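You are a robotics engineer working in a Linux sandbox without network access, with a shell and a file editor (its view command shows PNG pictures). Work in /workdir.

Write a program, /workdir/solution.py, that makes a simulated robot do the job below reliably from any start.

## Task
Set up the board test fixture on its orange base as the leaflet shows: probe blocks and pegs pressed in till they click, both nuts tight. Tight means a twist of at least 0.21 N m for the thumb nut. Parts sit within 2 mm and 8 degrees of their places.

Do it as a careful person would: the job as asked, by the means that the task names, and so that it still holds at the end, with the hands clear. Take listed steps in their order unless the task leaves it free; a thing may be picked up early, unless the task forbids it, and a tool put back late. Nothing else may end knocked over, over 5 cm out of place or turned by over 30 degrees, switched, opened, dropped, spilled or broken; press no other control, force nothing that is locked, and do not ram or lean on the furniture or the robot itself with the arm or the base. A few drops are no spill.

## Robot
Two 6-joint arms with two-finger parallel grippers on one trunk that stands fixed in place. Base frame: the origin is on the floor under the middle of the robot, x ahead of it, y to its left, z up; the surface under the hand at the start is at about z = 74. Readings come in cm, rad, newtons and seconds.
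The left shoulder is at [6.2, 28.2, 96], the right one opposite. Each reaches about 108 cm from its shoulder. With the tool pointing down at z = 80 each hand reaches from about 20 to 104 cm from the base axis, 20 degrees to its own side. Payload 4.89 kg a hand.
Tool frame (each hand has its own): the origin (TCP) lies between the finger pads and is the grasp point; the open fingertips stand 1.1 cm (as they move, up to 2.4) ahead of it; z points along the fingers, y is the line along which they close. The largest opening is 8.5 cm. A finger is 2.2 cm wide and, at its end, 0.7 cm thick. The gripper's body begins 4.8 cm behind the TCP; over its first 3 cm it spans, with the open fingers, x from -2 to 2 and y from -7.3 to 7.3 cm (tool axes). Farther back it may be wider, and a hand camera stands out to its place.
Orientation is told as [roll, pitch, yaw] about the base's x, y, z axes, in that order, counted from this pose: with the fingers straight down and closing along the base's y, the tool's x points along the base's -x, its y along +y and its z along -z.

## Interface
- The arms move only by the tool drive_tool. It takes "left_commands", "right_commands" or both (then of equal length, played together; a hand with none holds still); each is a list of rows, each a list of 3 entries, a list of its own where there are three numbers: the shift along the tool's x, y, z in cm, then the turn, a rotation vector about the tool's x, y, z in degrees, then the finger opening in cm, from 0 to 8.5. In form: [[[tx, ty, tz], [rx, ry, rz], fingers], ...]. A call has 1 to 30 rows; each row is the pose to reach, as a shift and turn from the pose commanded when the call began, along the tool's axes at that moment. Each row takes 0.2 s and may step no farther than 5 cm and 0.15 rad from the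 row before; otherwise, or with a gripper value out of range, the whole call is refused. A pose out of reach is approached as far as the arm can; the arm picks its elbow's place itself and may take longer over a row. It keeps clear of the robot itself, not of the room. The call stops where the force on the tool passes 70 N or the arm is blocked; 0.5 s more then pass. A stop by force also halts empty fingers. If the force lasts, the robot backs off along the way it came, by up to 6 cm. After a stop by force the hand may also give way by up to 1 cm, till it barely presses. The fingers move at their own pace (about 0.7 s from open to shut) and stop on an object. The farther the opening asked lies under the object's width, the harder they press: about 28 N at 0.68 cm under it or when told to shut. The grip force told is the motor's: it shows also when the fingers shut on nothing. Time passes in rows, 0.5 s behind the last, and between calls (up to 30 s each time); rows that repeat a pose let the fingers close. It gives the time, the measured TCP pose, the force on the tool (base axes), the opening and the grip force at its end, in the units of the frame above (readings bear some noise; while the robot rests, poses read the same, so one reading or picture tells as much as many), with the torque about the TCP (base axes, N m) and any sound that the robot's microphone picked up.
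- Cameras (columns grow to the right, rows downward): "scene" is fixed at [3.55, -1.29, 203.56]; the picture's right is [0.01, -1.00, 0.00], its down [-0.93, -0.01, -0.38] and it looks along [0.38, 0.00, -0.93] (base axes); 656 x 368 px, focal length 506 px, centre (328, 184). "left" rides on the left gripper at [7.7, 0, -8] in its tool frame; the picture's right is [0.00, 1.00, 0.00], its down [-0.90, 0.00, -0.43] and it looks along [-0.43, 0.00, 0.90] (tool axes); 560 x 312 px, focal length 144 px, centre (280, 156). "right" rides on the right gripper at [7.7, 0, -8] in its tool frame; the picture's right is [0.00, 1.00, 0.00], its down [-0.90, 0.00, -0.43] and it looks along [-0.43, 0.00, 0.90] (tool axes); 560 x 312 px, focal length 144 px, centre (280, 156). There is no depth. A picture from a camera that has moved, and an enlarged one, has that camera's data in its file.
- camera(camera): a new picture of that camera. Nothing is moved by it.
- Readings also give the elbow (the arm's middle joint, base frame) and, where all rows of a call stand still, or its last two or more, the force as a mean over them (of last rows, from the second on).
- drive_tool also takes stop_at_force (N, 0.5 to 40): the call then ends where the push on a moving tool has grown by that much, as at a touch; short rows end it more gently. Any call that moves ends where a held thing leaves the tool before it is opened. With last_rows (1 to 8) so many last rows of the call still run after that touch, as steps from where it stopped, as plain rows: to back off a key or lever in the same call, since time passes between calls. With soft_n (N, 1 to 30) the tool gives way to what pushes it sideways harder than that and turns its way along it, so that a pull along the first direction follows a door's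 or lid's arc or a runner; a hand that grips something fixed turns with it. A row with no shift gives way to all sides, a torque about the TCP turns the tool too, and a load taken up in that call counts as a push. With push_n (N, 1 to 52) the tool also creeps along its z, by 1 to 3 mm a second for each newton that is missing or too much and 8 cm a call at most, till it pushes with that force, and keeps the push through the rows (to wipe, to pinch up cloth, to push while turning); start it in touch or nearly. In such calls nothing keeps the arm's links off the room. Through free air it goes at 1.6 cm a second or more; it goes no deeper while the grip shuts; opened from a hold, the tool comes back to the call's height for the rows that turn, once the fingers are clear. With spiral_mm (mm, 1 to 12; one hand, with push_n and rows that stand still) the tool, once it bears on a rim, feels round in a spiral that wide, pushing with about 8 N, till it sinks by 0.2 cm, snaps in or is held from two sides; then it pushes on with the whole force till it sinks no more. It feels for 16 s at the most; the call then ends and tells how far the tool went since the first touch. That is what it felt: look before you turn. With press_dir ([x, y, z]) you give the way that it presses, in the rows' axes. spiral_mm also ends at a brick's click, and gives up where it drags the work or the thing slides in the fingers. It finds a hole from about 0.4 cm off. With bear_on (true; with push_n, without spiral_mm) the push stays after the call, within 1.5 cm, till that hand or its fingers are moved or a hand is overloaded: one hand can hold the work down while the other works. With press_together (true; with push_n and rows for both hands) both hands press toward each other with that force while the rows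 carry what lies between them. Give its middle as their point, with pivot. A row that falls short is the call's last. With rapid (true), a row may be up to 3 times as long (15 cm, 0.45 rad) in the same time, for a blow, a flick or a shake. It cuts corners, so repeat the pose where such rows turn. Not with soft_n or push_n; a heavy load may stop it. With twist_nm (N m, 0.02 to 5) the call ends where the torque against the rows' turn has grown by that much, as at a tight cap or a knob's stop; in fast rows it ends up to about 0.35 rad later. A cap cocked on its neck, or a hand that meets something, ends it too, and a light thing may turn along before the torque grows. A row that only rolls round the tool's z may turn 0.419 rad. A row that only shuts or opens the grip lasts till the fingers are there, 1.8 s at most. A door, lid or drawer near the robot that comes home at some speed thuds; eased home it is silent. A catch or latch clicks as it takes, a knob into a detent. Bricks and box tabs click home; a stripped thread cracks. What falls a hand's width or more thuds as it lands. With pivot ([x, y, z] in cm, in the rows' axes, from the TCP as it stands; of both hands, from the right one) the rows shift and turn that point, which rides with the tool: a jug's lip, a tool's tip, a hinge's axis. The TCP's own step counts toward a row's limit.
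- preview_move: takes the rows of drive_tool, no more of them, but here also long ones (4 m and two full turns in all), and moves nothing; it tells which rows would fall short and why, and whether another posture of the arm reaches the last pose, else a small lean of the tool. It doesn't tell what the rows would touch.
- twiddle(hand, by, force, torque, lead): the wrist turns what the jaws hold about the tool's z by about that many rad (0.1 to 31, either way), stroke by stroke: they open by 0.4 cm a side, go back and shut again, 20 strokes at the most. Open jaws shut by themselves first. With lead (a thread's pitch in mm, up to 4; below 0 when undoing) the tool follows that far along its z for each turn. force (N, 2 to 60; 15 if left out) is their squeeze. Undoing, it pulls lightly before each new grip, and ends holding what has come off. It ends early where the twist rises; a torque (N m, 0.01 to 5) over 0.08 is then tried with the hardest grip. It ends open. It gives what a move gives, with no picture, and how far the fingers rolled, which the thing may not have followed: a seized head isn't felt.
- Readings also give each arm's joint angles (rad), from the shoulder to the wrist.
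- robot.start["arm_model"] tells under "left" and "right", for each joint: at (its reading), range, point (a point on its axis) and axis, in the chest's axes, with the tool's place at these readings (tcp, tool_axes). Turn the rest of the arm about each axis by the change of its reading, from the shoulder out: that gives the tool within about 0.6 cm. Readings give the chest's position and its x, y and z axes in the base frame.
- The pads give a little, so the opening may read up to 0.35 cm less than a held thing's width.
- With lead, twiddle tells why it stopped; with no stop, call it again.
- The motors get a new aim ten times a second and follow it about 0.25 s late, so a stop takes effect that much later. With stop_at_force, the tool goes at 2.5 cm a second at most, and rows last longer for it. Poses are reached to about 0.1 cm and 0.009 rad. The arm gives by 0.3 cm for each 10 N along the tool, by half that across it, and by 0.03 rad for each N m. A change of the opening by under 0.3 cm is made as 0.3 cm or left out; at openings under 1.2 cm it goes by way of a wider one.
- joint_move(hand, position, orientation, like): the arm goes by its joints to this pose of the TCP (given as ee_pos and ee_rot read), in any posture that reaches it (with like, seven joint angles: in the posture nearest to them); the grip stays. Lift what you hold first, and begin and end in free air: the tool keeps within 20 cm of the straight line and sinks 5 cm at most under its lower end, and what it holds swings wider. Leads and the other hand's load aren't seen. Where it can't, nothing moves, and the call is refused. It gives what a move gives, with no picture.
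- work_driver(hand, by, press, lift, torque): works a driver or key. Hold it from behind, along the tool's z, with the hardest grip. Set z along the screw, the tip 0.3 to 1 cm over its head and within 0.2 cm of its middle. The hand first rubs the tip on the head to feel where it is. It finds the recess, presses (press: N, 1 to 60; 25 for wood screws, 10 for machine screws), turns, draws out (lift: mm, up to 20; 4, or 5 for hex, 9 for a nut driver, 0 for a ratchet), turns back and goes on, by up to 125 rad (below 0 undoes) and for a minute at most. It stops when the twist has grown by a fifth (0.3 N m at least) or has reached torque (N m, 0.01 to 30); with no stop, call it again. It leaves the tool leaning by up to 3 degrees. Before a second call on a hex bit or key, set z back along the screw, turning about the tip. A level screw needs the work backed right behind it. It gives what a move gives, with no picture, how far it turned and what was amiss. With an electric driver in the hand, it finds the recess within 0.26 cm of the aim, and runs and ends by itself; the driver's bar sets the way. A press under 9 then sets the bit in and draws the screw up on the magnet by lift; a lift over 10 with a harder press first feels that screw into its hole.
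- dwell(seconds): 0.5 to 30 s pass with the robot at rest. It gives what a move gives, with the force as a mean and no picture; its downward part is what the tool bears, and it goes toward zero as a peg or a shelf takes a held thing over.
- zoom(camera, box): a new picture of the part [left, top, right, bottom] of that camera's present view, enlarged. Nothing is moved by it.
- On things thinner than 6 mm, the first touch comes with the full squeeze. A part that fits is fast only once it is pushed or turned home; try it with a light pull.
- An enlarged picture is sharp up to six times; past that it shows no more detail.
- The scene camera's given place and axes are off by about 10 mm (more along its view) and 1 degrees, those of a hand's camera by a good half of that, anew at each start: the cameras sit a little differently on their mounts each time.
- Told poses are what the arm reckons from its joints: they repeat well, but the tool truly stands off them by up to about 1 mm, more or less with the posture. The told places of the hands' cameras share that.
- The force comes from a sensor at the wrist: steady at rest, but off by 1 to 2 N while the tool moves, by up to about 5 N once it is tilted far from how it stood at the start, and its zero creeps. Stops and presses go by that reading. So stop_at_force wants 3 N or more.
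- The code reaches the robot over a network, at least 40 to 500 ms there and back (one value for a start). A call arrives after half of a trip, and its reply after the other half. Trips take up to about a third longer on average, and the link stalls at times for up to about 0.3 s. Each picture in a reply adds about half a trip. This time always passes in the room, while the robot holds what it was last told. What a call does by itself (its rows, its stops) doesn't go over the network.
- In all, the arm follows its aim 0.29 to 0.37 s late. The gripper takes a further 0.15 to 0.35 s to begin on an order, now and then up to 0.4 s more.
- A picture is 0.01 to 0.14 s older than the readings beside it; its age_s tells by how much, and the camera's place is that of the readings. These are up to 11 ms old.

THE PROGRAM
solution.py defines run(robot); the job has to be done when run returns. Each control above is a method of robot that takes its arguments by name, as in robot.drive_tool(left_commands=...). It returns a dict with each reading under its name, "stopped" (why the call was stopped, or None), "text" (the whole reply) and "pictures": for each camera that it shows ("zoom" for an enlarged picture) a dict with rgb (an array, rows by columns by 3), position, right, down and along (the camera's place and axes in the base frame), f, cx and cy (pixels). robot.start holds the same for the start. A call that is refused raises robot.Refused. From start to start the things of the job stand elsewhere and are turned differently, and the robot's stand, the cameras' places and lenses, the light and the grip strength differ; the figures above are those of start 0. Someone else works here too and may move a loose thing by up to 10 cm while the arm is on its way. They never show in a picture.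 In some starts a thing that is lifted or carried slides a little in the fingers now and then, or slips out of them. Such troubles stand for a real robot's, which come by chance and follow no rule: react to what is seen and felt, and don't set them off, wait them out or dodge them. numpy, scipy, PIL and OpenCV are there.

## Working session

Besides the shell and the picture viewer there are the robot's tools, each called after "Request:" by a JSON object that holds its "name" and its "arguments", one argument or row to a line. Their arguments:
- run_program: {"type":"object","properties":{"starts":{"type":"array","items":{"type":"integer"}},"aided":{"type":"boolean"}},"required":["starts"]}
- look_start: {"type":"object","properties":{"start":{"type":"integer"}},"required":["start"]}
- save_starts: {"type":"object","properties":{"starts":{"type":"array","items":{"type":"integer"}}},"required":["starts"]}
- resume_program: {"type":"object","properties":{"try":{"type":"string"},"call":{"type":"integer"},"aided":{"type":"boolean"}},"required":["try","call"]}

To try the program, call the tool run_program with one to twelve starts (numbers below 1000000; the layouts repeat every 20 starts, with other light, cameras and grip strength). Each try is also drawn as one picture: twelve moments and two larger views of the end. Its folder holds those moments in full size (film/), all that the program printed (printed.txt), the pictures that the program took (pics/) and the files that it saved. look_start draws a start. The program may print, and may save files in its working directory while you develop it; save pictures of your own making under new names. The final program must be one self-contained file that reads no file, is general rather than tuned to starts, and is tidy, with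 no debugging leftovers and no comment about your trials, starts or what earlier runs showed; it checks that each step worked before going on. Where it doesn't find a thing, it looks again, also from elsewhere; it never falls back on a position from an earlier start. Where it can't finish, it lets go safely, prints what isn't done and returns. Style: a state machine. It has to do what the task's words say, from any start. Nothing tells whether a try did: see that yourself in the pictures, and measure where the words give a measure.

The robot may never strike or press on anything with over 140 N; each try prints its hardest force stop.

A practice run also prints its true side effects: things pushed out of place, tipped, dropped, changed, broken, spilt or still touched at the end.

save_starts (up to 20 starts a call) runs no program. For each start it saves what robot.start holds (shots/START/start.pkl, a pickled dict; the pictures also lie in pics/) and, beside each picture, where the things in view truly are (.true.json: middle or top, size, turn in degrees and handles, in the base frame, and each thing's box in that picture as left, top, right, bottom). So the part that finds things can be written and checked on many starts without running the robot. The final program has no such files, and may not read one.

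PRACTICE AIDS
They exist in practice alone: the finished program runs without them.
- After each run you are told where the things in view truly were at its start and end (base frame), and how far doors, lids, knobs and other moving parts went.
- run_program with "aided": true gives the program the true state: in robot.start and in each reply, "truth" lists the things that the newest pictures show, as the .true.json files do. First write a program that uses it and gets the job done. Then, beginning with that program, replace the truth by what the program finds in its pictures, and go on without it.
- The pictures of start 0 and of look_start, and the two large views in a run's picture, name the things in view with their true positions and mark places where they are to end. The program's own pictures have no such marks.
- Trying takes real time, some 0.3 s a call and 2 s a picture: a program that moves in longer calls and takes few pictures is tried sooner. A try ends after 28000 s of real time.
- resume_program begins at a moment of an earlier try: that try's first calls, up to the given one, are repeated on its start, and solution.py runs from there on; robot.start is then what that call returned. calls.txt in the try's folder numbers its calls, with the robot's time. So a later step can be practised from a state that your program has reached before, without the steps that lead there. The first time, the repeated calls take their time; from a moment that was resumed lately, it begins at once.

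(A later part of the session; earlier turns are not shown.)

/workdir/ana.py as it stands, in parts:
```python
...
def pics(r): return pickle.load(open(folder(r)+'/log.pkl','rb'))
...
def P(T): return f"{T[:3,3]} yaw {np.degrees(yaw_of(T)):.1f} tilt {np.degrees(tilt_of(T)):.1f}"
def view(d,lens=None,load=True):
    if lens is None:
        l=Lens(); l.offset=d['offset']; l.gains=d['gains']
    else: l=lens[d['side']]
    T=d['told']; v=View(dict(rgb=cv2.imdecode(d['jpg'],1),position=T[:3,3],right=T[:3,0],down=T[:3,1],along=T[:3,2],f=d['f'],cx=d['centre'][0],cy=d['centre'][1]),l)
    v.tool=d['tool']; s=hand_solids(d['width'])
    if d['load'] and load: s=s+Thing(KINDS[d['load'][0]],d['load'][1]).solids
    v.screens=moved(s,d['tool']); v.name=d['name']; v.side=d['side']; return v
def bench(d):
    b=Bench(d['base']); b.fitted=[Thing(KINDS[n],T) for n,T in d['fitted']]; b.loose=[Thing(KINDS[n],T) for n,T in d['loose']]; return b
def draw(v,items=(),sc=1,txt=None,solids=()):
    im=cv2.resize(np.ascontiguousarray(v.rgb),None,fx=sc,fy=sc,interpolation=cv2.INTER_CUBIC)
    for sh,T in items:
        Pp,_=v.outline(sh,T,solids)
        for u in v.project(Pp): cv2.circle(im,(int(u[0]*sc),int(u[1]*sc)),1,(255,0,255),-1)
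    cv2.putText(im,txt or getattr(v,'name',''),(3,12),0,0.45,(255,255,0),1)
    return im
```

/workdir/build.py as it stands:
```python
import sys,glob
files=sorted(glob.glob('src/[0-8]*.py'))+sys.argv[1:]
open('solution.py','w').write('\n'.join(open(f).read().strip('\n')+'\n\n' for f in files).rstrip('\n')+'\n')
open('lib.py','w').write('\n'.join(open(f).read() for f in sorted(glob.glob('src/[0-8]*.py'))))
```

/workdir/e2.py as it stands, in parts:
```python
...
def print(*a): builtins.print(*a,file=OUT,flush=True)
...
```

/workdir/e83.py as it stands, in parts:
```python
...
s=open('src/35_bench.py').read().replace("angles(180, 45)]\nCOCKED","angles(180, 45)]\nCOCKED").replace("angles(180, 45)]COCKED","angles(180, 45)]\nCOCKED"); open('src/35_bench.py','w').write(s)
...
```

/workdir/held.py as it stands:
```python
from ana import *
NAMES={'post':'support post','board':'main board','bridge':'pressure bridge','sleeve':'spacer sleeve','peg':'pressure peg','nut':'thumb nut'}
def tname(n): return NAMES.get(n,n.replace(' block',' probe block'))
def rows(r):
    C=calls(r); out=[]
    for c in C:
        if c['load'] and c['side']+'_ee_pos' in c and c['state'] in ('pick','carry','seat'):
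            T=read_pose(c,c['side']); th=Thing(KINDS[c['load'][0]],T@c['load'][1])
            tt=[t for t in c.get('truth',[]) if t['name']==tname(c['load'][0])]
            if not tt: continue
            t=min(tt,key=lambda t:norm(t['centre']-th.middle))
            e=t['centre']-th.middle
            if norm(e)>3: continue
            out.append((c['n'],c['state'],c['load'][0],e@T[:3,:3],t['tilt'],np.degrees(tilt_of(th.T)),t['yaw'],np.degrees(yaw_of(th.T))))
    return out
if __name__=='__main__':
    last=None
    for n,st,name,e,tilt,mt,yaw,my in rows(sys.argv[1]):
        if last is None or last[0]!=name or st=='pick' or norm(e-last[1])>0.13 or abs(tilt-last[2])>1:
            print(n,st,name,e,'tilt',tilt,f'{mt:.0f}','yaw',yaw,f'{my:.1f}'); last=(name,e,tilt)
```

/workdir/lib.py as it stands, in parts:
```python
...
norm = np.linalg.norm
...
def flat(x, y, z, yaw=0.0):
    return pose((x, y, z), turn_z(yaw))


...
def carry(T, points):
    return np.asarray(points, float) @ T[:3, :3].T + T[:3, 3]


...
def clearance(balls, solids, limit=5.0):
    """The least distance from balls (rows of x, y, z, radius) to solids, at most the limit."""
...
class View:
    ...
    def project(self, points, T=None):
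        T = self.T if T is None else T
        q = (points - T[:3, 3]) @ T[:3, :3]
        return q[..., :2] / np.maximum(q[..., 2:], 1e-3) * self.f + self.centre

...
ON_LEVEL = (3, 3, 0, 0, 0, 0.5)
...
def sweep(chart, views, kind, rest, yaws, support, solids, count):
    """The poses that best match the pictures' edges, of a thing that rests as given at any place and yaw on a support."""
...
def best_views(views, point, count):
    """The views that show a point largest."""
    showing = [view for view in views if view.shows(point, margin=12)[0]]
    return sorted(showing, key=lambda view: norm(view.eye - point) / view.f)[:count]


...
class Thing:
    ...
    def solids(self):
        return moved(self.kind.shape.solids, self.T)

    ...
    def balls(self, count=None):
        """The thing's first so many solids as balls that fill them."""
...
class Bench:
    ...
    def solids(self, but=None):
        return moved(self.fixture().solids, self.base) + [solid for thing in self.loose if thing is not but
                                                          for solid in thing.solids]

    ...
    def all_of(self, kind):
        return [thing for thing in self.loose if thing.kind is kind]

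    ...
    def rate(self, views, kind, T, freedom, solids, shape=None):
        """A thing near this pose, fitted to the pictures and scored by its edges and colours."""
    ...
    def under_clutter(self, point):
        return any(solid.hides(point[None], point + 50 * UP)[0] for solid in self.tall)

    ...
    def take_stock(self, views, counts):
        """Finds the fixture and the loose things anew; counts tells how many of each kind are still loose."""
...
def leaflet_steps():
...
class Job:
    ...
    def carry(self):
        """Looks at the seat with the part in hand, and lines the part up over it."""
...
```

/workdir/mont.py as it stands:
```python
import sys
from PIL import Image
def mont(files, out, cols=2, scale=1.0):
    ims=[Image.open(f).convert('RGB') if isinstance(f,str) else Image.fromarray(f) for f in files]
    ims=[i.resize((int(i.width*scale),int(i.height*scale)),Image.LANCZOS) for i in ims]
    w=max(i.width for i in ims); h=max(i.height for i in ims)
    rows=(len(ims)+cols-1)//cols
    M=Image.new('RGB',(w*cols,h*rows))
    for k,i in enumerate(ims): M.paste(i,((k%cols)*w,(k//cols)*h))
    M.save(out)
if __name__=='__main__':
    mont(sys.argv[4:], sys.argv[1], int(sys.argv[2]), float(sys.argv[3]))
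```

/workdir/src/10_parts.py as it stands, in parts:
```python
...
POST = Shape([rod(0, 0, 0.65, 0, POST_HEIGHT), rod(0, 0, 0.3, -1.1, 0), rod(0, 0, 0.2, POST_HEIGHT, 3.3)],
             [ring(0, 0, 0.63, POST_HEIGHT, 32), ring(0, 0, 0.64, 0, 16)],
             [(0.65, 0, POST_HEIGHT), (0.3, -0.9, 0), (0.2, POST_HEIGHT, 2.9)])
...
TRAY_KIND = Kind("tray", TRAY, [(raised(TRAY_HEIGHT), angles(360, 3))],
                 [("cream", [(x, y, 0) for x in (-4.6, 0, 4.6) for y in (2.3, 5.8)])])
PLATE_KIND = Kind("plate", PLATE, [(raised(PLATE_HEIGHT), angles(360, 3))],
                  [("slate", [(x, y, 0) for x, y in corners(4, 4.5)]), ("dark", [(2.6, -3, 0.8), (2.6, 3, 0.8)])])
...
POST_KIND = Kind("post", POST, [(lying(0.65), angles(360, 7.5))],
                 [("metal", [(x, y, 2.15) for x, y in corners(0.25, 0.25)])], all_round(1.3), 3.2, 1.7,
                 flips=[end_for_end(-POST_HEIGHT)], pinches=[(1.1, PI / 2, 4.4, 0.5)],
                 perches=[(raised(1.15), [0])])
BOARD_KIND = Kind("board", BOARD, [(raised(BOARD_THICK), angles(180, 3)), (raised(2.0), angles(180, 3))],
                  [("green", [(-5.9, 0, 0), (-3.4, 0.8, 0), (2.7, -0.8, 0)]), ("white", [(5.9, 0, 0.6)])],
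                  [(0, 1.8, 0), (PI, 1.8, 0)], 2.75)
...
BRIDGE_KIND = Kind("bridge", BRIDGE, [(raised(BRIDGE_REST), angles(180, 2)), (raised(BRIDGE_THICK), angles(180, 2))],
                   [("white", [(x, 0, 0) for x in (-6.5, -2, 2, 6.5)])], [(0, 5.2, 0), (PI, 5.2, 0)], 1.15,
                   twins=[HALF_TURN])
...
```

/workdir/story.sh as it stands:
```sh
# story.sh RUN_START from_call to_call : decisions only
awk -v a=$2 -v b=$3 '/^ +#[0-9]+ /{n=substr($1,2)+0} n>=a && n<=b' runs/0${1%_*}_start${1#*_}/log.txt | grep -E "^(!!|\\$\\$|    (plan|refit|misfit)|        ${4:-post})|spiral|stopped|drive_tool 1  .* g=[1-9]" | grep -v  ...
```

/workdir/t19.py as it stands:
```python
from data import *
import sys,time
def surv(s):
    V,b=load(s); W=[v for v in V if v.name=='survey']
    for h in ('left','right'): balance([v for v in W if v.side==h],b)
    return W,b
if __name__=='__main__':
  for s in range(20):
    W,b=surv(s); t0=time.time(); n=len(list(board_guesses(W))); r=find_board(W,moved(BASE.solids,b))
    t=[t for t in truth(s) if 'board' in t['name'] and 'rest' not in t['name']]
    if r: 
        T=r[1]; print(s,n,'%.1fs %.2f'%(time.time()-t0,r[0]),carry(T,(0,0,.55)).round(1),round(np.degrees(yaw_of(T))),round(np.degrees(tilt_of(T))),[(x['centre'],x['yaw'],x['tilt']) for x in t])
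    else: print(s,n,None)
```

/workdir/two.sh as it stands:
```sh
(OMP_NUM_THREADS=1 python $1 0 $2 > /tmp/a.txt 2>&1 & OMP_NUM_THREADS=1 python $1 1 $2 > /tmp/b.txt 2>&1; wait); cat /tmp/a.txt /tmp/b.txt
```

```bash
cd /workdir && sed -n 271,530p src/50_job.py
```

```text
    def locate(self):
        """Looks at the part from two sides, and ends with the open fingers lined up behind their grip."""
        thing, views = self.grip.thing, []
        self.take_arm(self.grip.arm)
        for _ in range(2):
            views.append(self.glance(thing.span(1.5), yaw_and_lean(self.grip.tool[:3, :3])[0], 7, but=thing, unlike=views))
            there = self.bench.refit(thing, views)
            if there and thing.score > SURE:
                break
        for _ in range(3):
            if not there:
                self.tell(f"The {thing.kind.name} is not where it was seen; looking again.")
                self.bench.refuted.append((thing.kind, thing.middle))
                return self.after_failure(State.SURVEY)
            if not self.plan([thing], [self.arm]):
                break
            self.travel(self.grip.tool @ raised(-HOVER), self.grip.opening)
            views.append(self.arm.look(thing.span(0.7)))
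            before, planned = thing.T, self.grip.tool
            there = self.bench.refit(thing, views)
            self.grip.follow(thing.T @ inverse(before))
            if there and gap(planned, self.grip.tool) < 0.6 and norm((planned - self.grip.tool)[:3, :3]) < 0.2:
                return State.PICK
        return self.after_failure(State.CHOOSE)

    # moving a part

    def pick(self):
        arm, grip, name = self.arm, self.grip, self.grip.thing.kind.name
        arm.settle(grip.tool @ raised(-HOVER + 0.5))
        if arm.drive(arm.path([grip.tool], 0.1), stop_at_force=8):
            raise Trouble(f"the fingers met something on their way to the {name}")
        arm.settle(grip.tool)
        arm.grip(0)
        if abs(arm.width - grip.width) > 0.4:
            raise Trouble(f"the fingers missed the {name}")
        arm.load = grip.load()
        arm.load.T[[0, 2], 3] += (inverse(arm.T) @ grip.tool)[[0, 2], 3]
        self.draw_up()
        self.bench.lift(grip.thing)
        return State.CARRY

    def draw_up(self):
        """Lifts the held part slowly. Out of its place it is levelled on the way, and let go again if it is stuck."""
        arm, start, goals = self.arm, self.arm.aim, []
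        part = start @ arm.load.T
        if self.step.placed and tilt_of(part) < rad(15):
            seat = self.final_seat()
            level = pose((*part[:2, 3], max(part[2, 3], seat.T[2, 3] + seat.entry)), turn_onto(part[:3, 2], UP) @ part[:3, :3])
            goals = arm.between(start, level @ inverse(arm.load.T), 0.2)
        for goal in goals + [shifted(([start] + goals)[-1], LIFT * UP)]:
            arm.go(goal, speed=0.08)
            if arm.force[2] < -STUCK:
                arm.drive(arm.path([start], 0.08), stop_at_force=30)
                self.let_go()
                raise Trouble(f"the {self.grip.thing.kind.name} is stuck")
        self.step.placed = False

    def carry(self):
        """Looks at the seat with the part in hand, and lines the part up over it."""
        arm, bench, seat = self.arm, self.bench, self.seat_aim
        self.take_arm(arm)
        if seat.final:
            yaw = yaw_and_lean(self.best_placing(seat)[2][:3, :3])[0]
            large = arm.load.kind in (BOARD_KIND, BRIDGE_KIND)
            view = self.glance(Thing(BASE_KIND, bench.base).top(0.8), yaw, 11 if large else 5, 24)
            if not bench.follow_fixture([view], 1.0):
                self.tell("The fixture is not where it was seen; looking again.")
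                return self.after_failure(State.SURVEY)
            seat = self.final_seat()
        self.placing = self.best_placing(seat)
        _, seat, tool, short = self.placing
        self.step.placed = seat.final
        self.travel(shifted(tool, (max(seat.entry, short) + ABOVE) * UP))
        self.feel_load()
        return State.SEAT

    def best_placing(self, seat):
        arm = self.arm
        for bold in (False, True):
            for placing in self.planner(bold=bold).placings(arm, arm.aim, arm.load, self.grip.width, [seat]):
                return placing
        raise Trouble(f"the {arm.load.kind.name} can't be brought to its place")

    def feel_load(self):
        if self.arm.width < self.grip.width - 0.4:
            raise Trouble(f"the {self.arm.load.kind.name} is no longer in the fingers")

    def seat(self):
        """Lowers the part into its seat, feeling round for it where it bears on the rim."""
        arm, step = self.arm, self.step
        _, seat, tool, short = self.placing
        home, rim = tool[2, 3] + short, tool[2, 3] + max(seat.entry, short)
        to_click, clicks = seat.final and step.clicks and not short, arm.clicks
        arm.settle(shifted(tool, (rim + 0.6 - tool[2, 3]) * UP))
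        for _ in range(4):
            arm.lower(home - 0.1, (rim, home), 7)
            self.feel_load()
            before = arm.T[2, 3]
            if not seat.entry or (before < home + 0.25 and not to_click) or arm.clicks > clicks:
                break
            if short and before < rim - 0.5:
                arm.lower(home, (rim, home), 12)
                break
            arm.feel_round(step.push if seat.final else 8)
            self.feel_load()
            if arm.clicks > clicks or (before - arm.T[2, 3] < 0.1 and before < rim - 0.3):
                break
            if angle_between(arm.T[:3, 2], tool[:3, 2]) > 0.025:
                middle = arm.load.middle
                arm.drive(arm.path([pose(carry(arm.T, middle) - tool[:3, :3] @ middle, tool[:3, :3])], 0.2), stop_at_force=7)
        else:
            raise Trouble(f"the {step.kind.name} doesn't go into its place")
        step.clicked, self.left_at = arm.clicks > clicks, arm.T @ arm.load.T
        if step.kind is NUT_KIND and seat.final:
            if self.grip.tilt:
                self.let_go()
            return State.TIGHTEN
        self.let_go()
        if not seat.final:
            self.bench.loose.append(Thing(self.grip.thing.kind, seat.T))
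            step.relays += 1
            return State.CHOOSE if step.relays < 4 else self.after_failure(State.CHOOSE)
        return State.PRESS if step.clicks and not step.clicked else State.CHECK

    def let_go(self):
        arm = self.arm
        arm.drive([arm.T])
        arm.grip(self.grip.width + 0.9)
        arm.load = None
        arm.go(arm.aim @ raised(-HOVER), speed=0.3)

    def tighten(self):
        """Runs the nut down its thread till the wrist feels it grow tight, and then tries for a firmer twist."""
        arm, step, square = self.arm, self.step, self.arm.T
        if arm.load is None:
            square = self.tool_over(self.left_at[:3, 3] + NUT_KIND.grip_z * UP, angles(360, 15), 4.0)
            self.travel(square @ raised(-HOVER), 4.0)
            arm.settle(square, 0.2)
        arm.load = None
        step.tight = any(self.turn_nut(square, by, twist, 15)
                         and (self.turn_nut(square, 1.5, FIRM_TWIST, 60) or self.turn_nut(square, 1.5, twist, 60))
                         for by, twist in RUN_DOWN)
        arm.go(shifted(arm.aim, HOVER * UP), speed=0.3)
        return State.CHECK

    def turn_nut(self, square, by, twist, squeeze):
        """Turns the nut on and sets the hand square over it again; tells whether the twist was reached."""
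        arm, deepest = self.arm, self.final_seat().T[2, 3] - THREAD + NUT_KIND.grip_z
        arm.twiddle(by=by, lead=1.0, torque=twist, force=squeeze)
        reached = "twist" in (arm.reply["stopped"] or "")
        arm.settle(pose((*square[:2, 3], max(deepest, arm.T[2, 3])), square[:3, :3]))
        return reached

    def tool_over(self, point, yaws, opening):
        """The best of the poses at a point with the fingers down."""
        arm, planner = self.arm, self.planner()
        return min((pose(point, hand_turn(yaw)) for yaw in yaws),
                   key=lambda T: planner.strain(arm, T, 5) - 4 * planner.room(T, opening)
                   + 0.1 * abs(arm.unwound(T)[0] - arm.unwound(arm.T)[0]))

    def press(self):
        """Presses the part home with the fingertips."""
        arm, step, seat = self.arm, self.step, self.final_seat()
        opening, top = (0.0, 0.0) if step.kind is PEG_KIND else (0.55, 1.8)
        yaws = yaw_of(seat.T) + (angles(360, 15) if step.kind is PEG_KIND else np.array([PI / 2, -PI / 2]))
        tool = self.tool_over(seat.T[:3, 3] + (top + fingertip(opening)) * UP, yaws, opening)
        proud = max(0.0, (self.left_at - seat.T)[2, 3])
        self.travel(shifted(tool, (proud + 1.8) * UP), opening, [Thing(step.kind, shifted(seat.T, proud * UP))])
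        arm.settle(shifted(tool, (proud + 0.7) * UP))
        clicks = arm.clicks
        arm.lower(tool[2, 3] - 0.75, (tool[2, 3],), 24)
        step.presses += 1
        step.clicked = arm.clicks > clicks or (step.presses > 1 and arm.T[2, 3] < tool[2, 3] + 0.1)
        arm.go(shifted(tool, HOVER * UP), speed=0.5)
        return State.CHECK

    def check(self):
        """Sees whether the part sits in its place, and what is to be done if it doesn't."""
        arm, step, bench = self.arm, self.step, self.bench
        place = shifted(self.final_seat().T, -THREAD * UP * (step.kind is NUT_KIND))
        thing, views, off = Thing(step.kind, place), [], None
        self.take_arm(arm)
        if arm.opening < 1.0:
            arm.grip(3.0)
        if gap(arm.T, place) < 9:
            views.append(arm.look(thing.span(1.0)))
            off = bench.misfit(thing, views)
        if off is None or off > 0.2:
            thing = Thing(step.kind, place)
            views.append(self.glance(thing.span(1.5), yaw_and_lean(arm.T[:3, :3])[0], 7, but=thing, unlike=views))
            off = bench.misfit(thing, views)
        if off is None:
            self.tell(f"The {step.kind.name} isn't in its place; looking for it.")
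            step.placed = False
            return self.after_failure(State.SURVEY)
        if off < 0.3 and step.clicked == step.clicks and step.tight == (step.kind is NUT_KIND):
            bench.fitted.append(Thing(step.kind, inverse(bench.base) @ place))
            self.steps.pop(0)
            return State.CHOOSE
        self.tell(f"The {step.kind.name} isn't home yet.")
        self.left_at = thing.T
        if norm((thing.T - place)[:2, 3]) < 0.3 and (step.kind is NUT_KIND or step.clicks and step.presses < 3):
            return self.after_failure(State.PRESS if step.clicks else State.TIGHTEN)
        step.presses = 0
        bench.loose.append(thing)
        return self.after_failure(State.LOCATE if self.plan([thing], self.arms) else State.SURVEY)

    # when a step fails, and at the end

    def recover(self):
        """Backs off; a part still in the fingers is tried again or laid down, and a lost one is looked for."""
        arm = self.arm
        if self.bench is None:
            return State.CALIBRATE if self.mishaps < 3 else State.FINISH
        arm.note(self.robot.dwell(seconds=1.0))
        arm.aim = arm.T
        if arm.load and arm.width > self.grip.width - 0.4:
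            self.draw_up()
            self.rise(arm, self.bench.base[2, 3] + STUD_TOP + 8)
            return self.after_failure(State.SET_DOWN if self.step.failures % 2 else State.CARRY)
        arm.load = None
        arm.grip(max(arm.width, self.grip.opening if self.grip else 3.0))
        arm.drive(arm.path([arm.aim @ raised(-HOVER)], 0.3))
        arm.aim = arm.T
        return self.after_failure(State.CHECK if self.step.placed else State.SURVEY)

    def set_down(self):
        """Lays a part that can't be fitted as it is held on a bare spot of the bench."""
        arm, planner, balls = self.arm, self.planner(finished=True), self.hand_and_load()
        low = TABLE_Z + arm.aim[2, 3] - lowest(arm.aim, balls)
        goals = sorted((pose((*spot, low + 1.5), arm.aim[:3, :3]) for spot in self.bench.free_spots), key=lambda T: gap(T, arm.T))
        routes = (planner.route(arm, arm.aim, T, balls) for T in goals
                  if planner.ease(arm, T) > 0.2 and clearance(carry_balls(T, balls), planner.obstacles) > 3)
        if not arm.drive(arm.path(next(filter(None, routes), [arm.aim]))):
            arm.lower(low - 0.1, (low,), 5)
        self.let_go()
        return State.SURVEY

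    def finish(self):
        if self.arm.load:
            return State.SET_DOWN
        for arm in self.arms:
            self.rise(arm, 100)
        go_together({arm: arm.parking for arm in self.arms})
        return State.DONE


def run(robot):
    Job(robot).run()
```

```bash
cd /workdir && python build.py dev.py && cat > t92.py <<'EOF'
from ana import *
import time
L=pics('28_93')
print([(i,d['name']) for i,d in enumerate(L)][40:130])
EOF
python t92.py; bash story.sh 28_93 0 100000 | tail -40
```

```text
[(40, 'locate'), (41, 'locate'), (42, 'carry'), (43, 'check'), (44, 'locate'), (45, 'locate'), (46, 'survey'), (47, 'survey'), (48, 'survey'), (49, 'survey'), (50, 'survey'), (51, 'survey'), (52, 'survey'), (53, 'survey'), (54, 'survey'), (55, 'survey'), (56, 'survey'), (57, 'survey'), (58, 'survey'), (59, 'survey'), (60, 'survey'), (61, 'survey'), (62, 'locate'), (63, 'locate'), (64, 'carry'), (65, 'check'), (66, 'locate'), (67, 'locate'), (68, 'carry'), (69, 'check'), (70, 'locate'), (71, 'locate'), (72, 'locate'), (73, 'carry'), (74, 'check'), (75, 'locate'), (76, 'locate'), (77, 'survey'), (78, 'survey'), (79, 'survey'), (80, 'survey'), (81, 'survey'), (82, 'survey'), (83, 'survey'), (84, 'survey'), (85, 'survey'), (86, 'survey'), (87, 'survey'), (88, 'survey'), (89, 'survey'), (90, 'survey'), (91, 'survey'), (92, 'survey'), (93, 'survey'), (94, 'survey'), (95, 'survey'), (96, 'survey'), (97, 'survey'), (98, 'survey'), (99, 'survey'), (100, 'survey'), (101, 'survey'), (102, 'survey'), (103, 'survey'), (104, 'survey'), (105, 'locate'), (106, 'locate'), (107, 'survey'), (108, 'survey'), (109, 'survey'), (110, 'survey'), (111, 'survey'), (112, 'survey'), (113, 'survey'), (114, 'survey'), (115, 'survey'), (116, 'survey'), (117, 'survey'), (118, 'survey'), (119, 'survey'),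 (120, 'survey'), (121, 'survey'), (122, 'survey'), (123, 'locate'), (124, 'locate'), (125, 'locate'), (126, 'survey'), (127, 'survey'), (128, 'survey'), (129, 'survey')]
 plan: True left post at [71.72 20.16 79.12] tilt 0 w 1.3 open 2.5 cost 0.20 final True [77.79 2.15 77.2 ]
 refit: True post [71.72 20.14 78.02] yaw 88.7 tilt 0.0 score 0.51
 #212 drive_tool 1 t=401 l p=[71.72 20.18 81.17] F=[0.9 0.1 0.4] w=1.28 g=44 
 #217 drive_tool 1 t=411 l p=[77.76 2.16 82.07] F=[ 0.5 -0.1 -0.5] w=1.28 g=44 
 #219 drive_tool 1 t=416 l p=[77.8 2.12 80.38] F=[ 0.3 -0.3 0.6] w=1.28 g=44 
 misfit: 0.12010952847874988 post [77.75 2.08 77.24] yaw 11.1 tilt 0.0 score 0.72
 plan: True right post at [ 51.12 -15.67 77.45] tilt 30 w 1.3 open 2.1 cost 3.56 final True [76.98 6.31 77.2 ]
 refit: False post [ 50.07 -15.33 77.45] yaw 162.3 score 0.32
!! The post is not where it was seen; looking again.
 post [ 52.45 -34.11 74.65] yaw 94.1 0.37
 plan: False
!! No post is within reach; looking again.
 post [52.76 4.16 77.45] yaw -7.8 0.46
 plan: True left post at [51.67 4.31 77.45] tilt 30 w 1.3 open 2.1 cost 3.26 final True [77. 6.31 77.2 ]
 refit: False post [52.76 4.16 77.45] yaw -7.8 score 0.46
!! The post is not where it was seen; looking again.
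 post [ 49.67 -15.51 77.45] yaw -7.5 0.40
 plan: True right post at [ 48.58 -15.37 77.45] tilt 30 w 1.3 open 2.1 cost 3.43 final True [76.99 6.32 77.2 ]
 refit: True post [ 49.52 -15.25 77.45] yaw -7.5 score 0.43
 refit: True post [ 49.62 -15.25 77.65] yaw 171.0 tilt 99.3 score 0.48
 plan: True right post at [ 48.55 -15.09 77.48] tilt 45 w 1.3 open 2.1 cost 3.31 final True [76.99 6.32 77.2 ]
 refit: False post [ 49.62 -15.25 77.65] yaw 171.0 tilt 99.3 score 0.48
!! The post is not where it was seen; looking again.
 post [ 84.57 -24.13 74.65] yaw 105.8 0.30
 plan: True right post at [ 84.87 -25.19 74.65] tilt 223 w 4.4 open 5.2 cost 3.29 final False [ 71.17 -18.56 74.65]
 refit: False post [ 84.57 -24.13 74.65] yaw 105.8 score 0.30
 refit: True post [ 85.71 -25.72 75.16] yaw 177.2 tilt 66.6 score 0.42
 plan: True right post at [ 84.81 -25.25 75.6 ] tilt 30 w 1.3 open 2.5 cost 0.82 final True [76.96 6.33 77.2 ]
 refit: False post [ 85.71 -25.72 75.16] yaw 177.2 tilt 66.6 score 0.42
!! The post is not where it was seen; looking again.
 post [52.75 4.21 77.45] yaw -8.3 0.35
 plan: True left post at [51.66 4.37 77.45] tilt 30 w 1.3 open 2.1 cost 3.71 final True [76.99 6.31 77.2 ]
 refit: False post [52.75 4.21 77.45] yaw -8.3 score 0.35
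!! The post is not where it was seen; looking again.
 post [53.14 4.01 77.45] yaw 171.2 0.33
 plan: True right post at [54.23 3.84 77.45] tilt 60 w 1.3 open 2.1 cost 3.99 final True [76.98 6.32 77.2 ]
 refit: True post [53.25 3.71 77.45] yaw 171.2 score 0.36
 refit: False post [53.25 3.71 77.45] yaw 171.2 score 0.36
!! The post is not where it was seen; looking again.
!! No post is in sight; looking again.
```

```bash
cd /workdir && cat > t92.py <<'EOF'
from ana import *
import time
L=pics('28_93')
COUNTS=collections.Counter(s.kind for s in leaflet_steps())
sets=[(46,62),(77,89),(89,105),(107,123)]
for a,b in sets[int(sys.argv[1])::2]:
    V=[view(d) for d in L[a:b]]; B=bench(L[a]); t0=time.time()
    counts=COUNTS-collections.Counter(t.kind for t in B.fitted)
    B.take_stock(V,counts)
    print(a,b,'%.0fs'%(time.time()-t0),counts[POST_KIND],[(P(t.T),round(t.score,2)) for t in B.all_of(POST_KIND)],flush=True)
    print('   ',[(t.kind.name,round(t.score,2)) for t in B.loose])
EOF
bash two.sh t92.py
```

```text
46 62 31s 4 [('[62.53 20.44 78.02] yaw 88.7 tilt 0.0', 0.63), ('[71.7  20.22 78.02] yaw 88.7 tilt 0.0', 0.63), ('[67.1  20.33 78.02] yaw 88.7 tilt 0.0', 0.6), ('[74.44 17.05 79.05] yaw 3.5 tilt 0.0', 0.52)]
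    [('tray', 0.68), ('bridge', 0.88), ('plate', 0.48), ('board', 0.78), ('nut', 0.79), ('nut', 0.77), ('sleeve', 0.76), ('sleeve', 0.74), ('peg', 0.68), ('peg', 0.68), ('post', 0.63), ('post', 0.63), ('peg', 0.62), ('post', 0.6), ('peg', 0.6), ('post', 0.52)]
89 105 53s 1 [('[74.49 17.05 79.05] yaw -11.0 tilt 0.0', 0.51)]
    [('tray', 0.75), ('bridge', 0.92), ('plate', 0.62), ('board', 0.72), ('nut', 0.82), ('sleeve', 0.78), ('nut', 0.74), ('sleeve', 0.72), ('peg', 0.67), ('peg', 0.66), ('peg', 0.66), ('peg', 0.66), ('post', 0.51)]
77 89 47s 1 [('[ 52.45 -34.1   74.65] yaw 94.4 tilt 90.0', 0.37)]
    [('tray', 0.81), ('bridge', 0.81), ('plate', 0.58), ('board', 0.66), ('nut', 0.82), ('nut', 0.8), ('sleeve', 0.72), ('peg', 0.7), ('peg', 0.67), ('peg', 0.66), ('peg', 0.66), ('sleeve', 0.6), ('post', 0.37)]
107 123 34s 1 [('[74.45 17.09 79.05] yaw -6.4 tilt 0.0', 0.54)]
    [('tray', 0.69), ('bridge', 0.89), ('plate', 0.48), ('board', 0.78), ('nut', 0.8), ('nut', 0.8), ('sleeve', 0.76), ('sleeve', 0.75), ('peg', 0.69), ('peg', 0.68), ('peg', 0.58), ('peg', 0.55), ('post', 0.54)]
```

```bash
cd /workdir && cat > t93.py <<'EOF'
from ana import *
import time
L=pics('28_93')
COUNTS=collections.Counter(s.kind for s in leaflet_steps())
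a,b=77,89
V=[view(d) for d in L[a:b]]; B=bench(L[a])
print([(t.kind.name) for t in B.loose])
B.loose=[t for t in B.loose if t.kind in (TRAY_KIND,PLATE_KIND,BRIDGE_KIND,BOARD_KIND)]
T=flat(74.45,17.07,79.05)
th=B.rate(V,POST_KIND,T,ON_LEVEL,B.solids()); print(P(th.T),th.score)
tray=B.all_of(TRAY_KIND)[0]
rest,yaws=POST_KIND.stances[-1]
for T2 in sweep(B.chart,V,POST_KIND,rest,yaws,tray.solids[0],B.solids(),20): print(P(T2))
vs=best_views(V,carry(T,POST.middle),4)
ims=[]
for v in vs:
    im=draw(v,[(POST,th.T)],4); u=v.project(carry(T,POST.middle))*4
    x,y=int(u[0]),int(u[1]); im=np.pad(im,((200,200),(200,200),(0,0)))[y:y+400,x:x+400]; ims.append(im)
mont(ims,'v/a.png',4,1)
EOF
python t93.py
```

```text
['tray', 'bridge', 'plate', 'board', 'nut', 'nut', 'sleeve', 'sleeve', 'peg', 'peg', 'peg', 'peg', 'post']
[74.42 17.16 79.05] yaw 5.0 tilt 0.0 0.4454987231577136
[74.44 17.08 79.05] yaw 0.0 tilt 0.0
[76.09 23.98 79.05] yaw 0.0 tilt 0.0
[61.39 24.28 79.05] yaw 0.0 tilt 0.0
[66.79 24.13 79.05] yaw 0.0 tilt 0.0
[77.59 25.18 79.05] yaw 0.0 tilt 0.0
[61.39 25.48 79.05] yaw 0.0 tilt 0.0
[62.74 24.28 79.05] yaw 0.0 tilt 0.0
[77.29 14.68 79.05] yaw 0.0 tilt 0.0
[76.09 14.83 79.05] yaw 0.0 tilt 0.0
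[61.09 15.13 79.05] yaw 0.0 tilt 0.0
[77.59 26.53 79.05] yaw 0.0 tilt 0.0
[76.09 20.08 79.05] yaw 0.0 tilt 0.0
[61.24 16.33 79.05] yaw 0.0 tilt 0.0
[61.84 26.83 79.05] yaw 0.0 tilt 0.0
[61.39 20.38 79.05] yaw 0.0 tilt 0.0
[66.64 20.23 79.05] yaw 0.0 tilt 0.0
[62.59 20.23 79.05] yaw 0.0 tilt 0.0
[74.44 16.33 79.05] yaw 0.0 tilt 0.0
[60.04 15.13 79.05] yaw 0.0 tilt 0.0
[76.39 25.18 79.05] yaw 0.0 tilt 0.0
```

View /workdir/v/a.png

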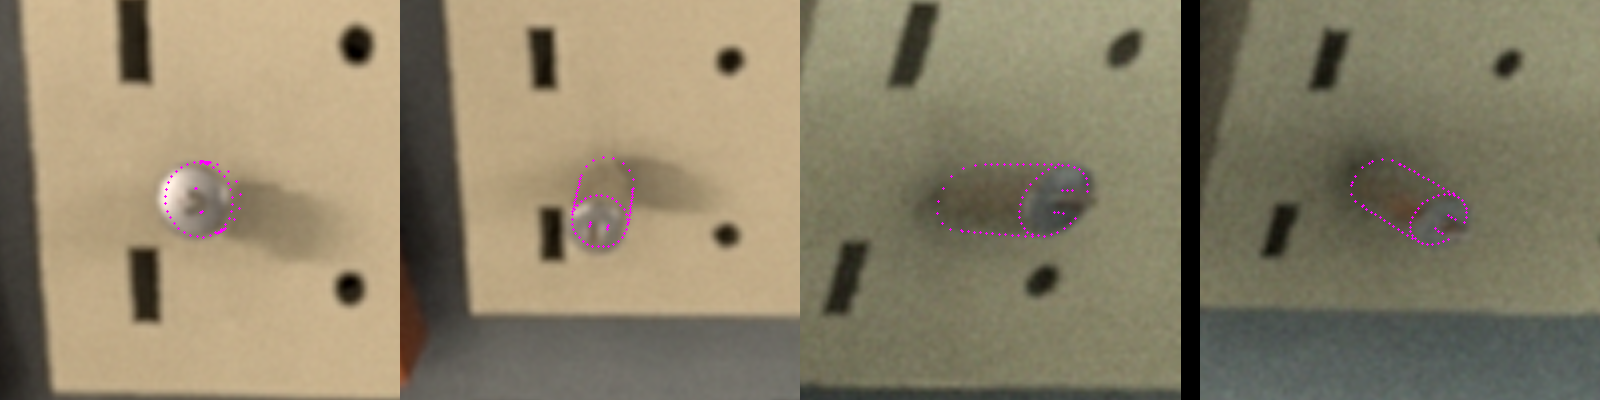

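```bash
cd /workdir && cat > t93.py <<'EOF'
from ana import *
import time
L=pics('28_93')
COUNTS=collections.Counter(s.kind for s in leaflet_steps())
a,b=77,89
V=[view(d) for d in L[a:b]]; B=bench(L[a])
counts=COUNTS-collections.Counter(t.kind for t in B.fitted)
w=B.weighed
def weighed(things):
    things=list(things)
    for t in things:
        if t.kind is POST_KIND and norm((t.middle-(74.45,17.07,80))[:2])<1.5: print('cand',P(t.T),t.score,B.under_clutter(t.middle),clearance(t.balls(1),B.solids()))
    return w(things)
B.weighed=weighed
B.take_stock(V,counts)
print([(P(t.T),t.score) for t in B.all_of(POST_KIND)], [P(t.T) for t in B.all_of(TRAY_KIND)])
print([(s.T[:3,3],s.half) for s in B.tall])
EOF
python t93.py
```

```text
cand [74.61 17.53 79.05] yaw 7.3 tilt 0.0 0.22586424064220922 False 1.1500000000000141
[('[ 52.45 -34.1   74.65] yaw 94.4 tilt 90.0', 0.3711912134544128)] ['[69.42 20.2  77.9 ] yaw -1.4 tilt 0.0']
[(array([96.28,  2.6 , 87.19]), array([ 2.3, 22. , 16. ])), (array([89.04, 53.12, 86.  ]), array([10.95,  7.87, 12.  ])), (array([87.54, 45.47, 86.  ]), array([ 9.75,  5.02, 12.  ]))]
```

```bash
cd /workdir && (OMP_NUM_THREADS=1 python t20.py 0 1 2 3 4 5 6 7 8 9 > /tmp/a.txt 2>&1 & OMP_NUM_THREADS=1 python t20.py 10 11 12 13 14 15 16 17 18 19 > /tmp/b.txt 2>&1; wait); cat /tmp/a.txt /tmp/b.txt
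```

```text
0 21s tra 87/55 pla 57/00 red 76/00 yel 77/00 blu 80/00 gre 74/00 pos 69,69,67,65/00 boa 84/29 sle 81,80/32 bri 92/41 nut 86,84/47 peg 73,72,72,71/00
1 21s tra 82/52 pla 62/00 red 74/00 yel 75/00 blu 77/00 gre 73/00 pos 67,67,67,65/00 boa 82/40 sle 77,72/28 bri 86/38 nut 82,74/43 peg 74,70,62,59/30
2 22s tra 81/54 pla 63/00 red 75/00 yel 79/00 blu 79/00 gre 79/00 pos 62,60,60,60/00 boa 83/35 sle 83,77/46 bri 88/42 nut 82,82/45 peg 75,72,70,69/31
3 21s tra 84/51 pla 59/28 red 75/00 yel 75/00 blu 79/00 gre 76/00 pos 64,63,63,58/00 boa 85/38 sle 85,83/38 bri 93/49 nut 85,85/42 peg 71,69,67,67/31
4 21s tra 80/49 pla 60/00 red 70/00 yel 71/00 blu 73/00 gre 73/00 pos 66,66,60,60/00 boa 83/42 sle 85,80/56 bri 91/42 nut 86,82/42 peg 70,70,69,68/00
5 21s tra 87/57 pla 64/00 red 80/00 yel 74/00 blu 76/00 gre 74/00 pos 69,68,65,64/00 boa 84/37 sle 77,74/38 bri 90/45 nut 83,77/50 peg 73,72,71,61/37
6 23s tra 89/56 pla 60/00 red 76/00 yel 77/00 blu 79/00 gre 76/00 pos 68,67,67,66/00 boa 84/34 sle 81,76/36 bri 78/38 nut 83,61/46 peg 76,70,64,62/32
7 34s tra 83/52 pla 61/43 red 74/00 yel 77/00 blu 78/00 gre 73/00 pos 67,65,64,64/00 boa 85/29 sle 81,67/34 bri 78/36 nut 81,78/46 peg 74,73,70,48/00
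8 20s tra 89/49 pla 62/00 red 74/00 yel 78/00 blu 80/00 gre 76/00 pos 69,68,67,63/00 boa 82/30 sle 77,75/34 bri 85/42 nut 79,77/47 peg 73,72,66,66/29
9 20s tra 89/57 pla 58/28 red 74/00 yel 71/00 blu 70/00 gre 75/00 pos 65,65,61,58/00 boa 85/35 sle 78,77/38 bri 90/41 nut 84,83/42 peg 69,69,68,67/00
10 21s tra 89/58 pla 48/00 red 78/00 yel 76/00 blu 77/00 gre 79/00 pos 70,68,67,67/00 boa 80/31 sle 77,75/34 bri 91/42 nut 80,80/46 peg 75,74,69,65/28
11 20s tra 86/55 pla 61/00 red 79/00 yel 79/00 blu 81/00 gre 75/00 pos 69,69,69,65/00 boa 81/30 sle 84,77/33 bri 94/52 nut 87,84/46 peg 75,74,72,70/32
12 22s tra 85/50 pla 53/00 red 74/00 yel 77/00 blu 77/00 gre 76/00 pos 71,70,66,64/00 boa 85/34 sle 81,79/36 bri 90/43 nut 83,83/46 peg 71,70,70,68/31
13 20s tra 88/59 pla 63/00 red 76/00 yel 77/00 blu 79/00 gre 74/00 pos 64,64,63,62/00 boa 76/28 sle 83,82/38 bri 92/43 nut 87,85/43 peg 73,72,71,70/00
14 21s tra 84/54 pla 64/00 red 74/00 yel 74/00 blu 72/00 gre 76/00 pos 67,66,65,64/00 boa 85/32 sle 84,79/39 bri 88/40 nut 83,80/47 peg 73,72,72,67/29
15 21s tra 78/50 pla 65/30 red 79/00 yel 75/00 blu 76/00 gre 77/00 pos 69,66,64,63/00 boa 83/00 sle 82,78/44 bri 93/42 nut 83,80/44 peg 72,72,71,68/43
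16 22s tra 82/51 pla 47/00 red 78/00 yel 71/00 blu 74/00 gre 77/00 pos 66,65,65,64/00 boa 83/39 sle 77,67/41 bri 90/43 nut 80,80/43 peg 70,69,68,68/28
17 19s tra 86/58 pla 61/33 red 77/00 yel 78/00 blu 76/00 gre 81/00 pos 71,67,67,65/00 boa 78/36 sle 72,70/44 bri 67/45 nut 81,78/45 peg 75,74,73,73/29
18 21s tra 83/54 pla 62/33 red 77/00 yel 76/00 blu 77/00 gre 75/00 pos 69,68,64,63/00 boa 83/41 sle 84,79/33 bri 88/40 nut 85,83/47 peg 75,74,74,72/29
19 20s tra 81/53 pla 55/00 red 80/00 yel 76/00 blu 74/00 gre 77/00 pos 69,66,66,64/00 boa 78/43 sle 76,54/00 bri 89/42 nut 80,77/47 peg 73,72,72,70/30
```

```bash
cd /workdir && bash two.sh t65.py | cut -c1-170
```

```text
23_40 119 blue block 15s 0.48(e0.1 t65/30)   None
23_41 140 blue block 6s 0.69(e0.1 t90/90)   None
23_41 301 post 22s 0.58(e0.1 t0/0) 0.55(e0.3 t90/90) 0.38?[ 47. -32.  75.] MISSED [[57.8, 7.9, 74.7]] next 0.33 [53. -8. 77.]
23_43 58 red block 5s 0.71(e0.1 t0/0)   next 0.33 [65. -7. 79.]
23_43 204 green block 5s 0.66(e0.1 t90/90)   next 0.36 [60. 43. 76.]
23_43 472 nut 8s 0.85?[ 38. -33.  75.] 0.72?[ 70. -11.  78.]   next 0.34 [67. -8. 81.]
23_43 642 peg 7s 0.71?[63. 10. 75.] 0.71(e0.0 t83/83) 0.65(e0.1 t83/83) 0.57(e0.1 t83/83)   next 0.32 [61. -8. 78.]
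23_43 801 peg 8s 0.73(e0.1 t83/83) 0.72(e0.0 t83/83)   next 0.33 [ 88. -37.  75.]
23_44 118 green block 6s 0.65(e0.1 t90/90)   next 0.38 [71. 50. 75.]
23_44 275 post 6s 0.73(e0.1 t90/90) 0.65(e0.1 t0/0) 0.60(e0.1 t0/0)   next 0.43 [ 50. -26.  75.]
23_45 58 red block 5s 0.67(e0.1 t90/90)   None
23_45 312 blue block 6s 0.67(e0.1 t90/90)   next 0.39 [64.  6. 78.]
23_45 541 post 26s 0.68(e0.1 t90/90) 0.60(e0.4 t90/90)   next 0.40 [43. -6. 76.]
23_46 171 blue block 6s 0.71(e0.1 t90/90)   None
23_46 398 post 6s 0.67(e0.2 t0/0) 0.66(e0.2 t0/0) 0.57(e0.2 t90/90)   next 0.38 [ 41. -36.  76.]
23_49 79 yellow block 6s 0.75(e0.1 t0/0)   next 0.39 [32. -4. 75.]
23_49 270 post 25s 0.57(e0.1 t90/90)   next 0.34 [ 49. -29.  76.]
23_54 59 red block 5s 0.62(e0.1 t90/90)   next 0.33 [64.  1. 78.]
23_54 361 post 7s 0.71(e0.2 t0/0) 0.65(e0.1 t0/0) 0.55(e0.2 t90/90)   next 0.38 [42.  4. 76.]
23_55 289 green block 5s 0.69(e0.1 t90/90)   next 0.44 [85. 58. 76.]
23_55 615 nut 9s 0.74?[61.  4. 78.]   next 0.51 [67. 16. 75.]
23_55 799 peg 9s 0.75(e0.0 t83/83) 0.73(e0.1 t83/83)   next 0.29 [ 96. -32.  75.]
23_57 117 green block 17s 0.62(e0.1 t38/38)   next 0.37 [55. 53. 76.]
23_59 173 green block 7s 0.68(e0.1 t90/90)   next 0.36 [65. 43. 76.]
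23_41 79 yellow block 1s 0.75(e0.1 t0/0)   None
23_41 242 post 6s 0.67(e0.1 t0/0) 0.66(e0.1 t0/0) 0.64(e0.1 t0/0) 0.59(e0.1 t90/90)   next 0.45 [56. 12. 77.]
23_41 383 post 23s 0.71(e0.1 t90/90) 0.39?[56. -8. 77.] MISSED [[57.8, 7.9, 74.7]] next 0.37 [ 41. -26.  76.]
23_43 143 blue block 6s 0.66(e0.1 t0/0)   None
23_43 384 sleeve 6s 0.87(e0.0 t0/0)   next 0.40 [58. 25. 79.]
23_43 580 nut 8s 0.74?[68. -7. 84.]   next 0.35 [67. -9. 81.]
23_43 719 peg 8s 0.74(e0.0 t83/83) 0.72(e0.1 t83/83) 0.62(e0.1 t83/83)   next 0.35 [62. -8. 78.]
23_43 882 peg 6s 0.69(e0.1 t83/83)   next 0.31 [58. -9. 80.]
23_44 219 post 1s 0.71(e0.1 t0/0) 0.67(e0.1 t0/0) 0.66(e0.1 t0/0) 0.65(e0.2 t0/0)   None
23_44 336 post 27s 0.62(e0.3 t90/90) 0.39?[53.  9. 77.] MISSED [[76.0, 13.4, 78.7]] next 0.37 [ 51. -11.  77.]
23_45 257 yellow block 1s 0.78(e0.0 t0/0)   None
23_45 468 post 21s 0.71(e0.1 t0/0) 0.69(e0.1 t0/0) 0.65(e0.1 t0/0) 0.46?[ 43. -13.  76.] MISSED [[76.5, 1.9, 74.7]] next 0.45 [76.  2. 75.]
23_46 59 red block 6s 0.63(e0.1 t90/90)   next 0.31 [69. -4. 78.]
23_46 337 post 1s 0.68(e0.2 t0/0) 0.65(e0.2 t0/0) 0.62(e0.2 t0/0) 0.57(e0.2 t0/0)   None
23_46 462 post 24s 0.67(e0.2 t90/90) 0.53(e0.4 t90/90)   next 0.41 [ 55. -29.  77.]
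23_49 188 post 7s 0.63(e0.1 t0/0) 0.63(e0.1 t0/0) 0.61(e0.1 t90/90) 0.61(e0.1 t0/0)   next 0.38 [ 26. -26.  76.]
23_51 101 blue block 25s 0.68(e0.1 t90/90)   next 0.46 [54.  7. 78.]
23_54 194 blue block 6s 0.67(e0.1 t90/90)   next 0.28 [64. -3. 78.]
23_55 78 yellow block 6s 0.67(e0.1 t90/90)   next 0.40 [42. -5. 75.]
23_55 538 nut 9s 0.81?[ 40. -25.  75.] 0.76?[43. -1. 75.]   next 0.40 [67. 16. 75.]
23_55 721 peg 8s 0.73?[46. 37. 75.] 0.73(e0.0 t83/83) 0.70(e0.1 t83/83)   next 0.31 [69.  0. 80.]
23_55 867 peg 9s 0.67(e0.1 t83/83)   None
23_59 58 red block 6s 0.72(e0.1 t90/90)   None
22_39 58 red block 6s 0.77(e0.1 t0/0)   None
```

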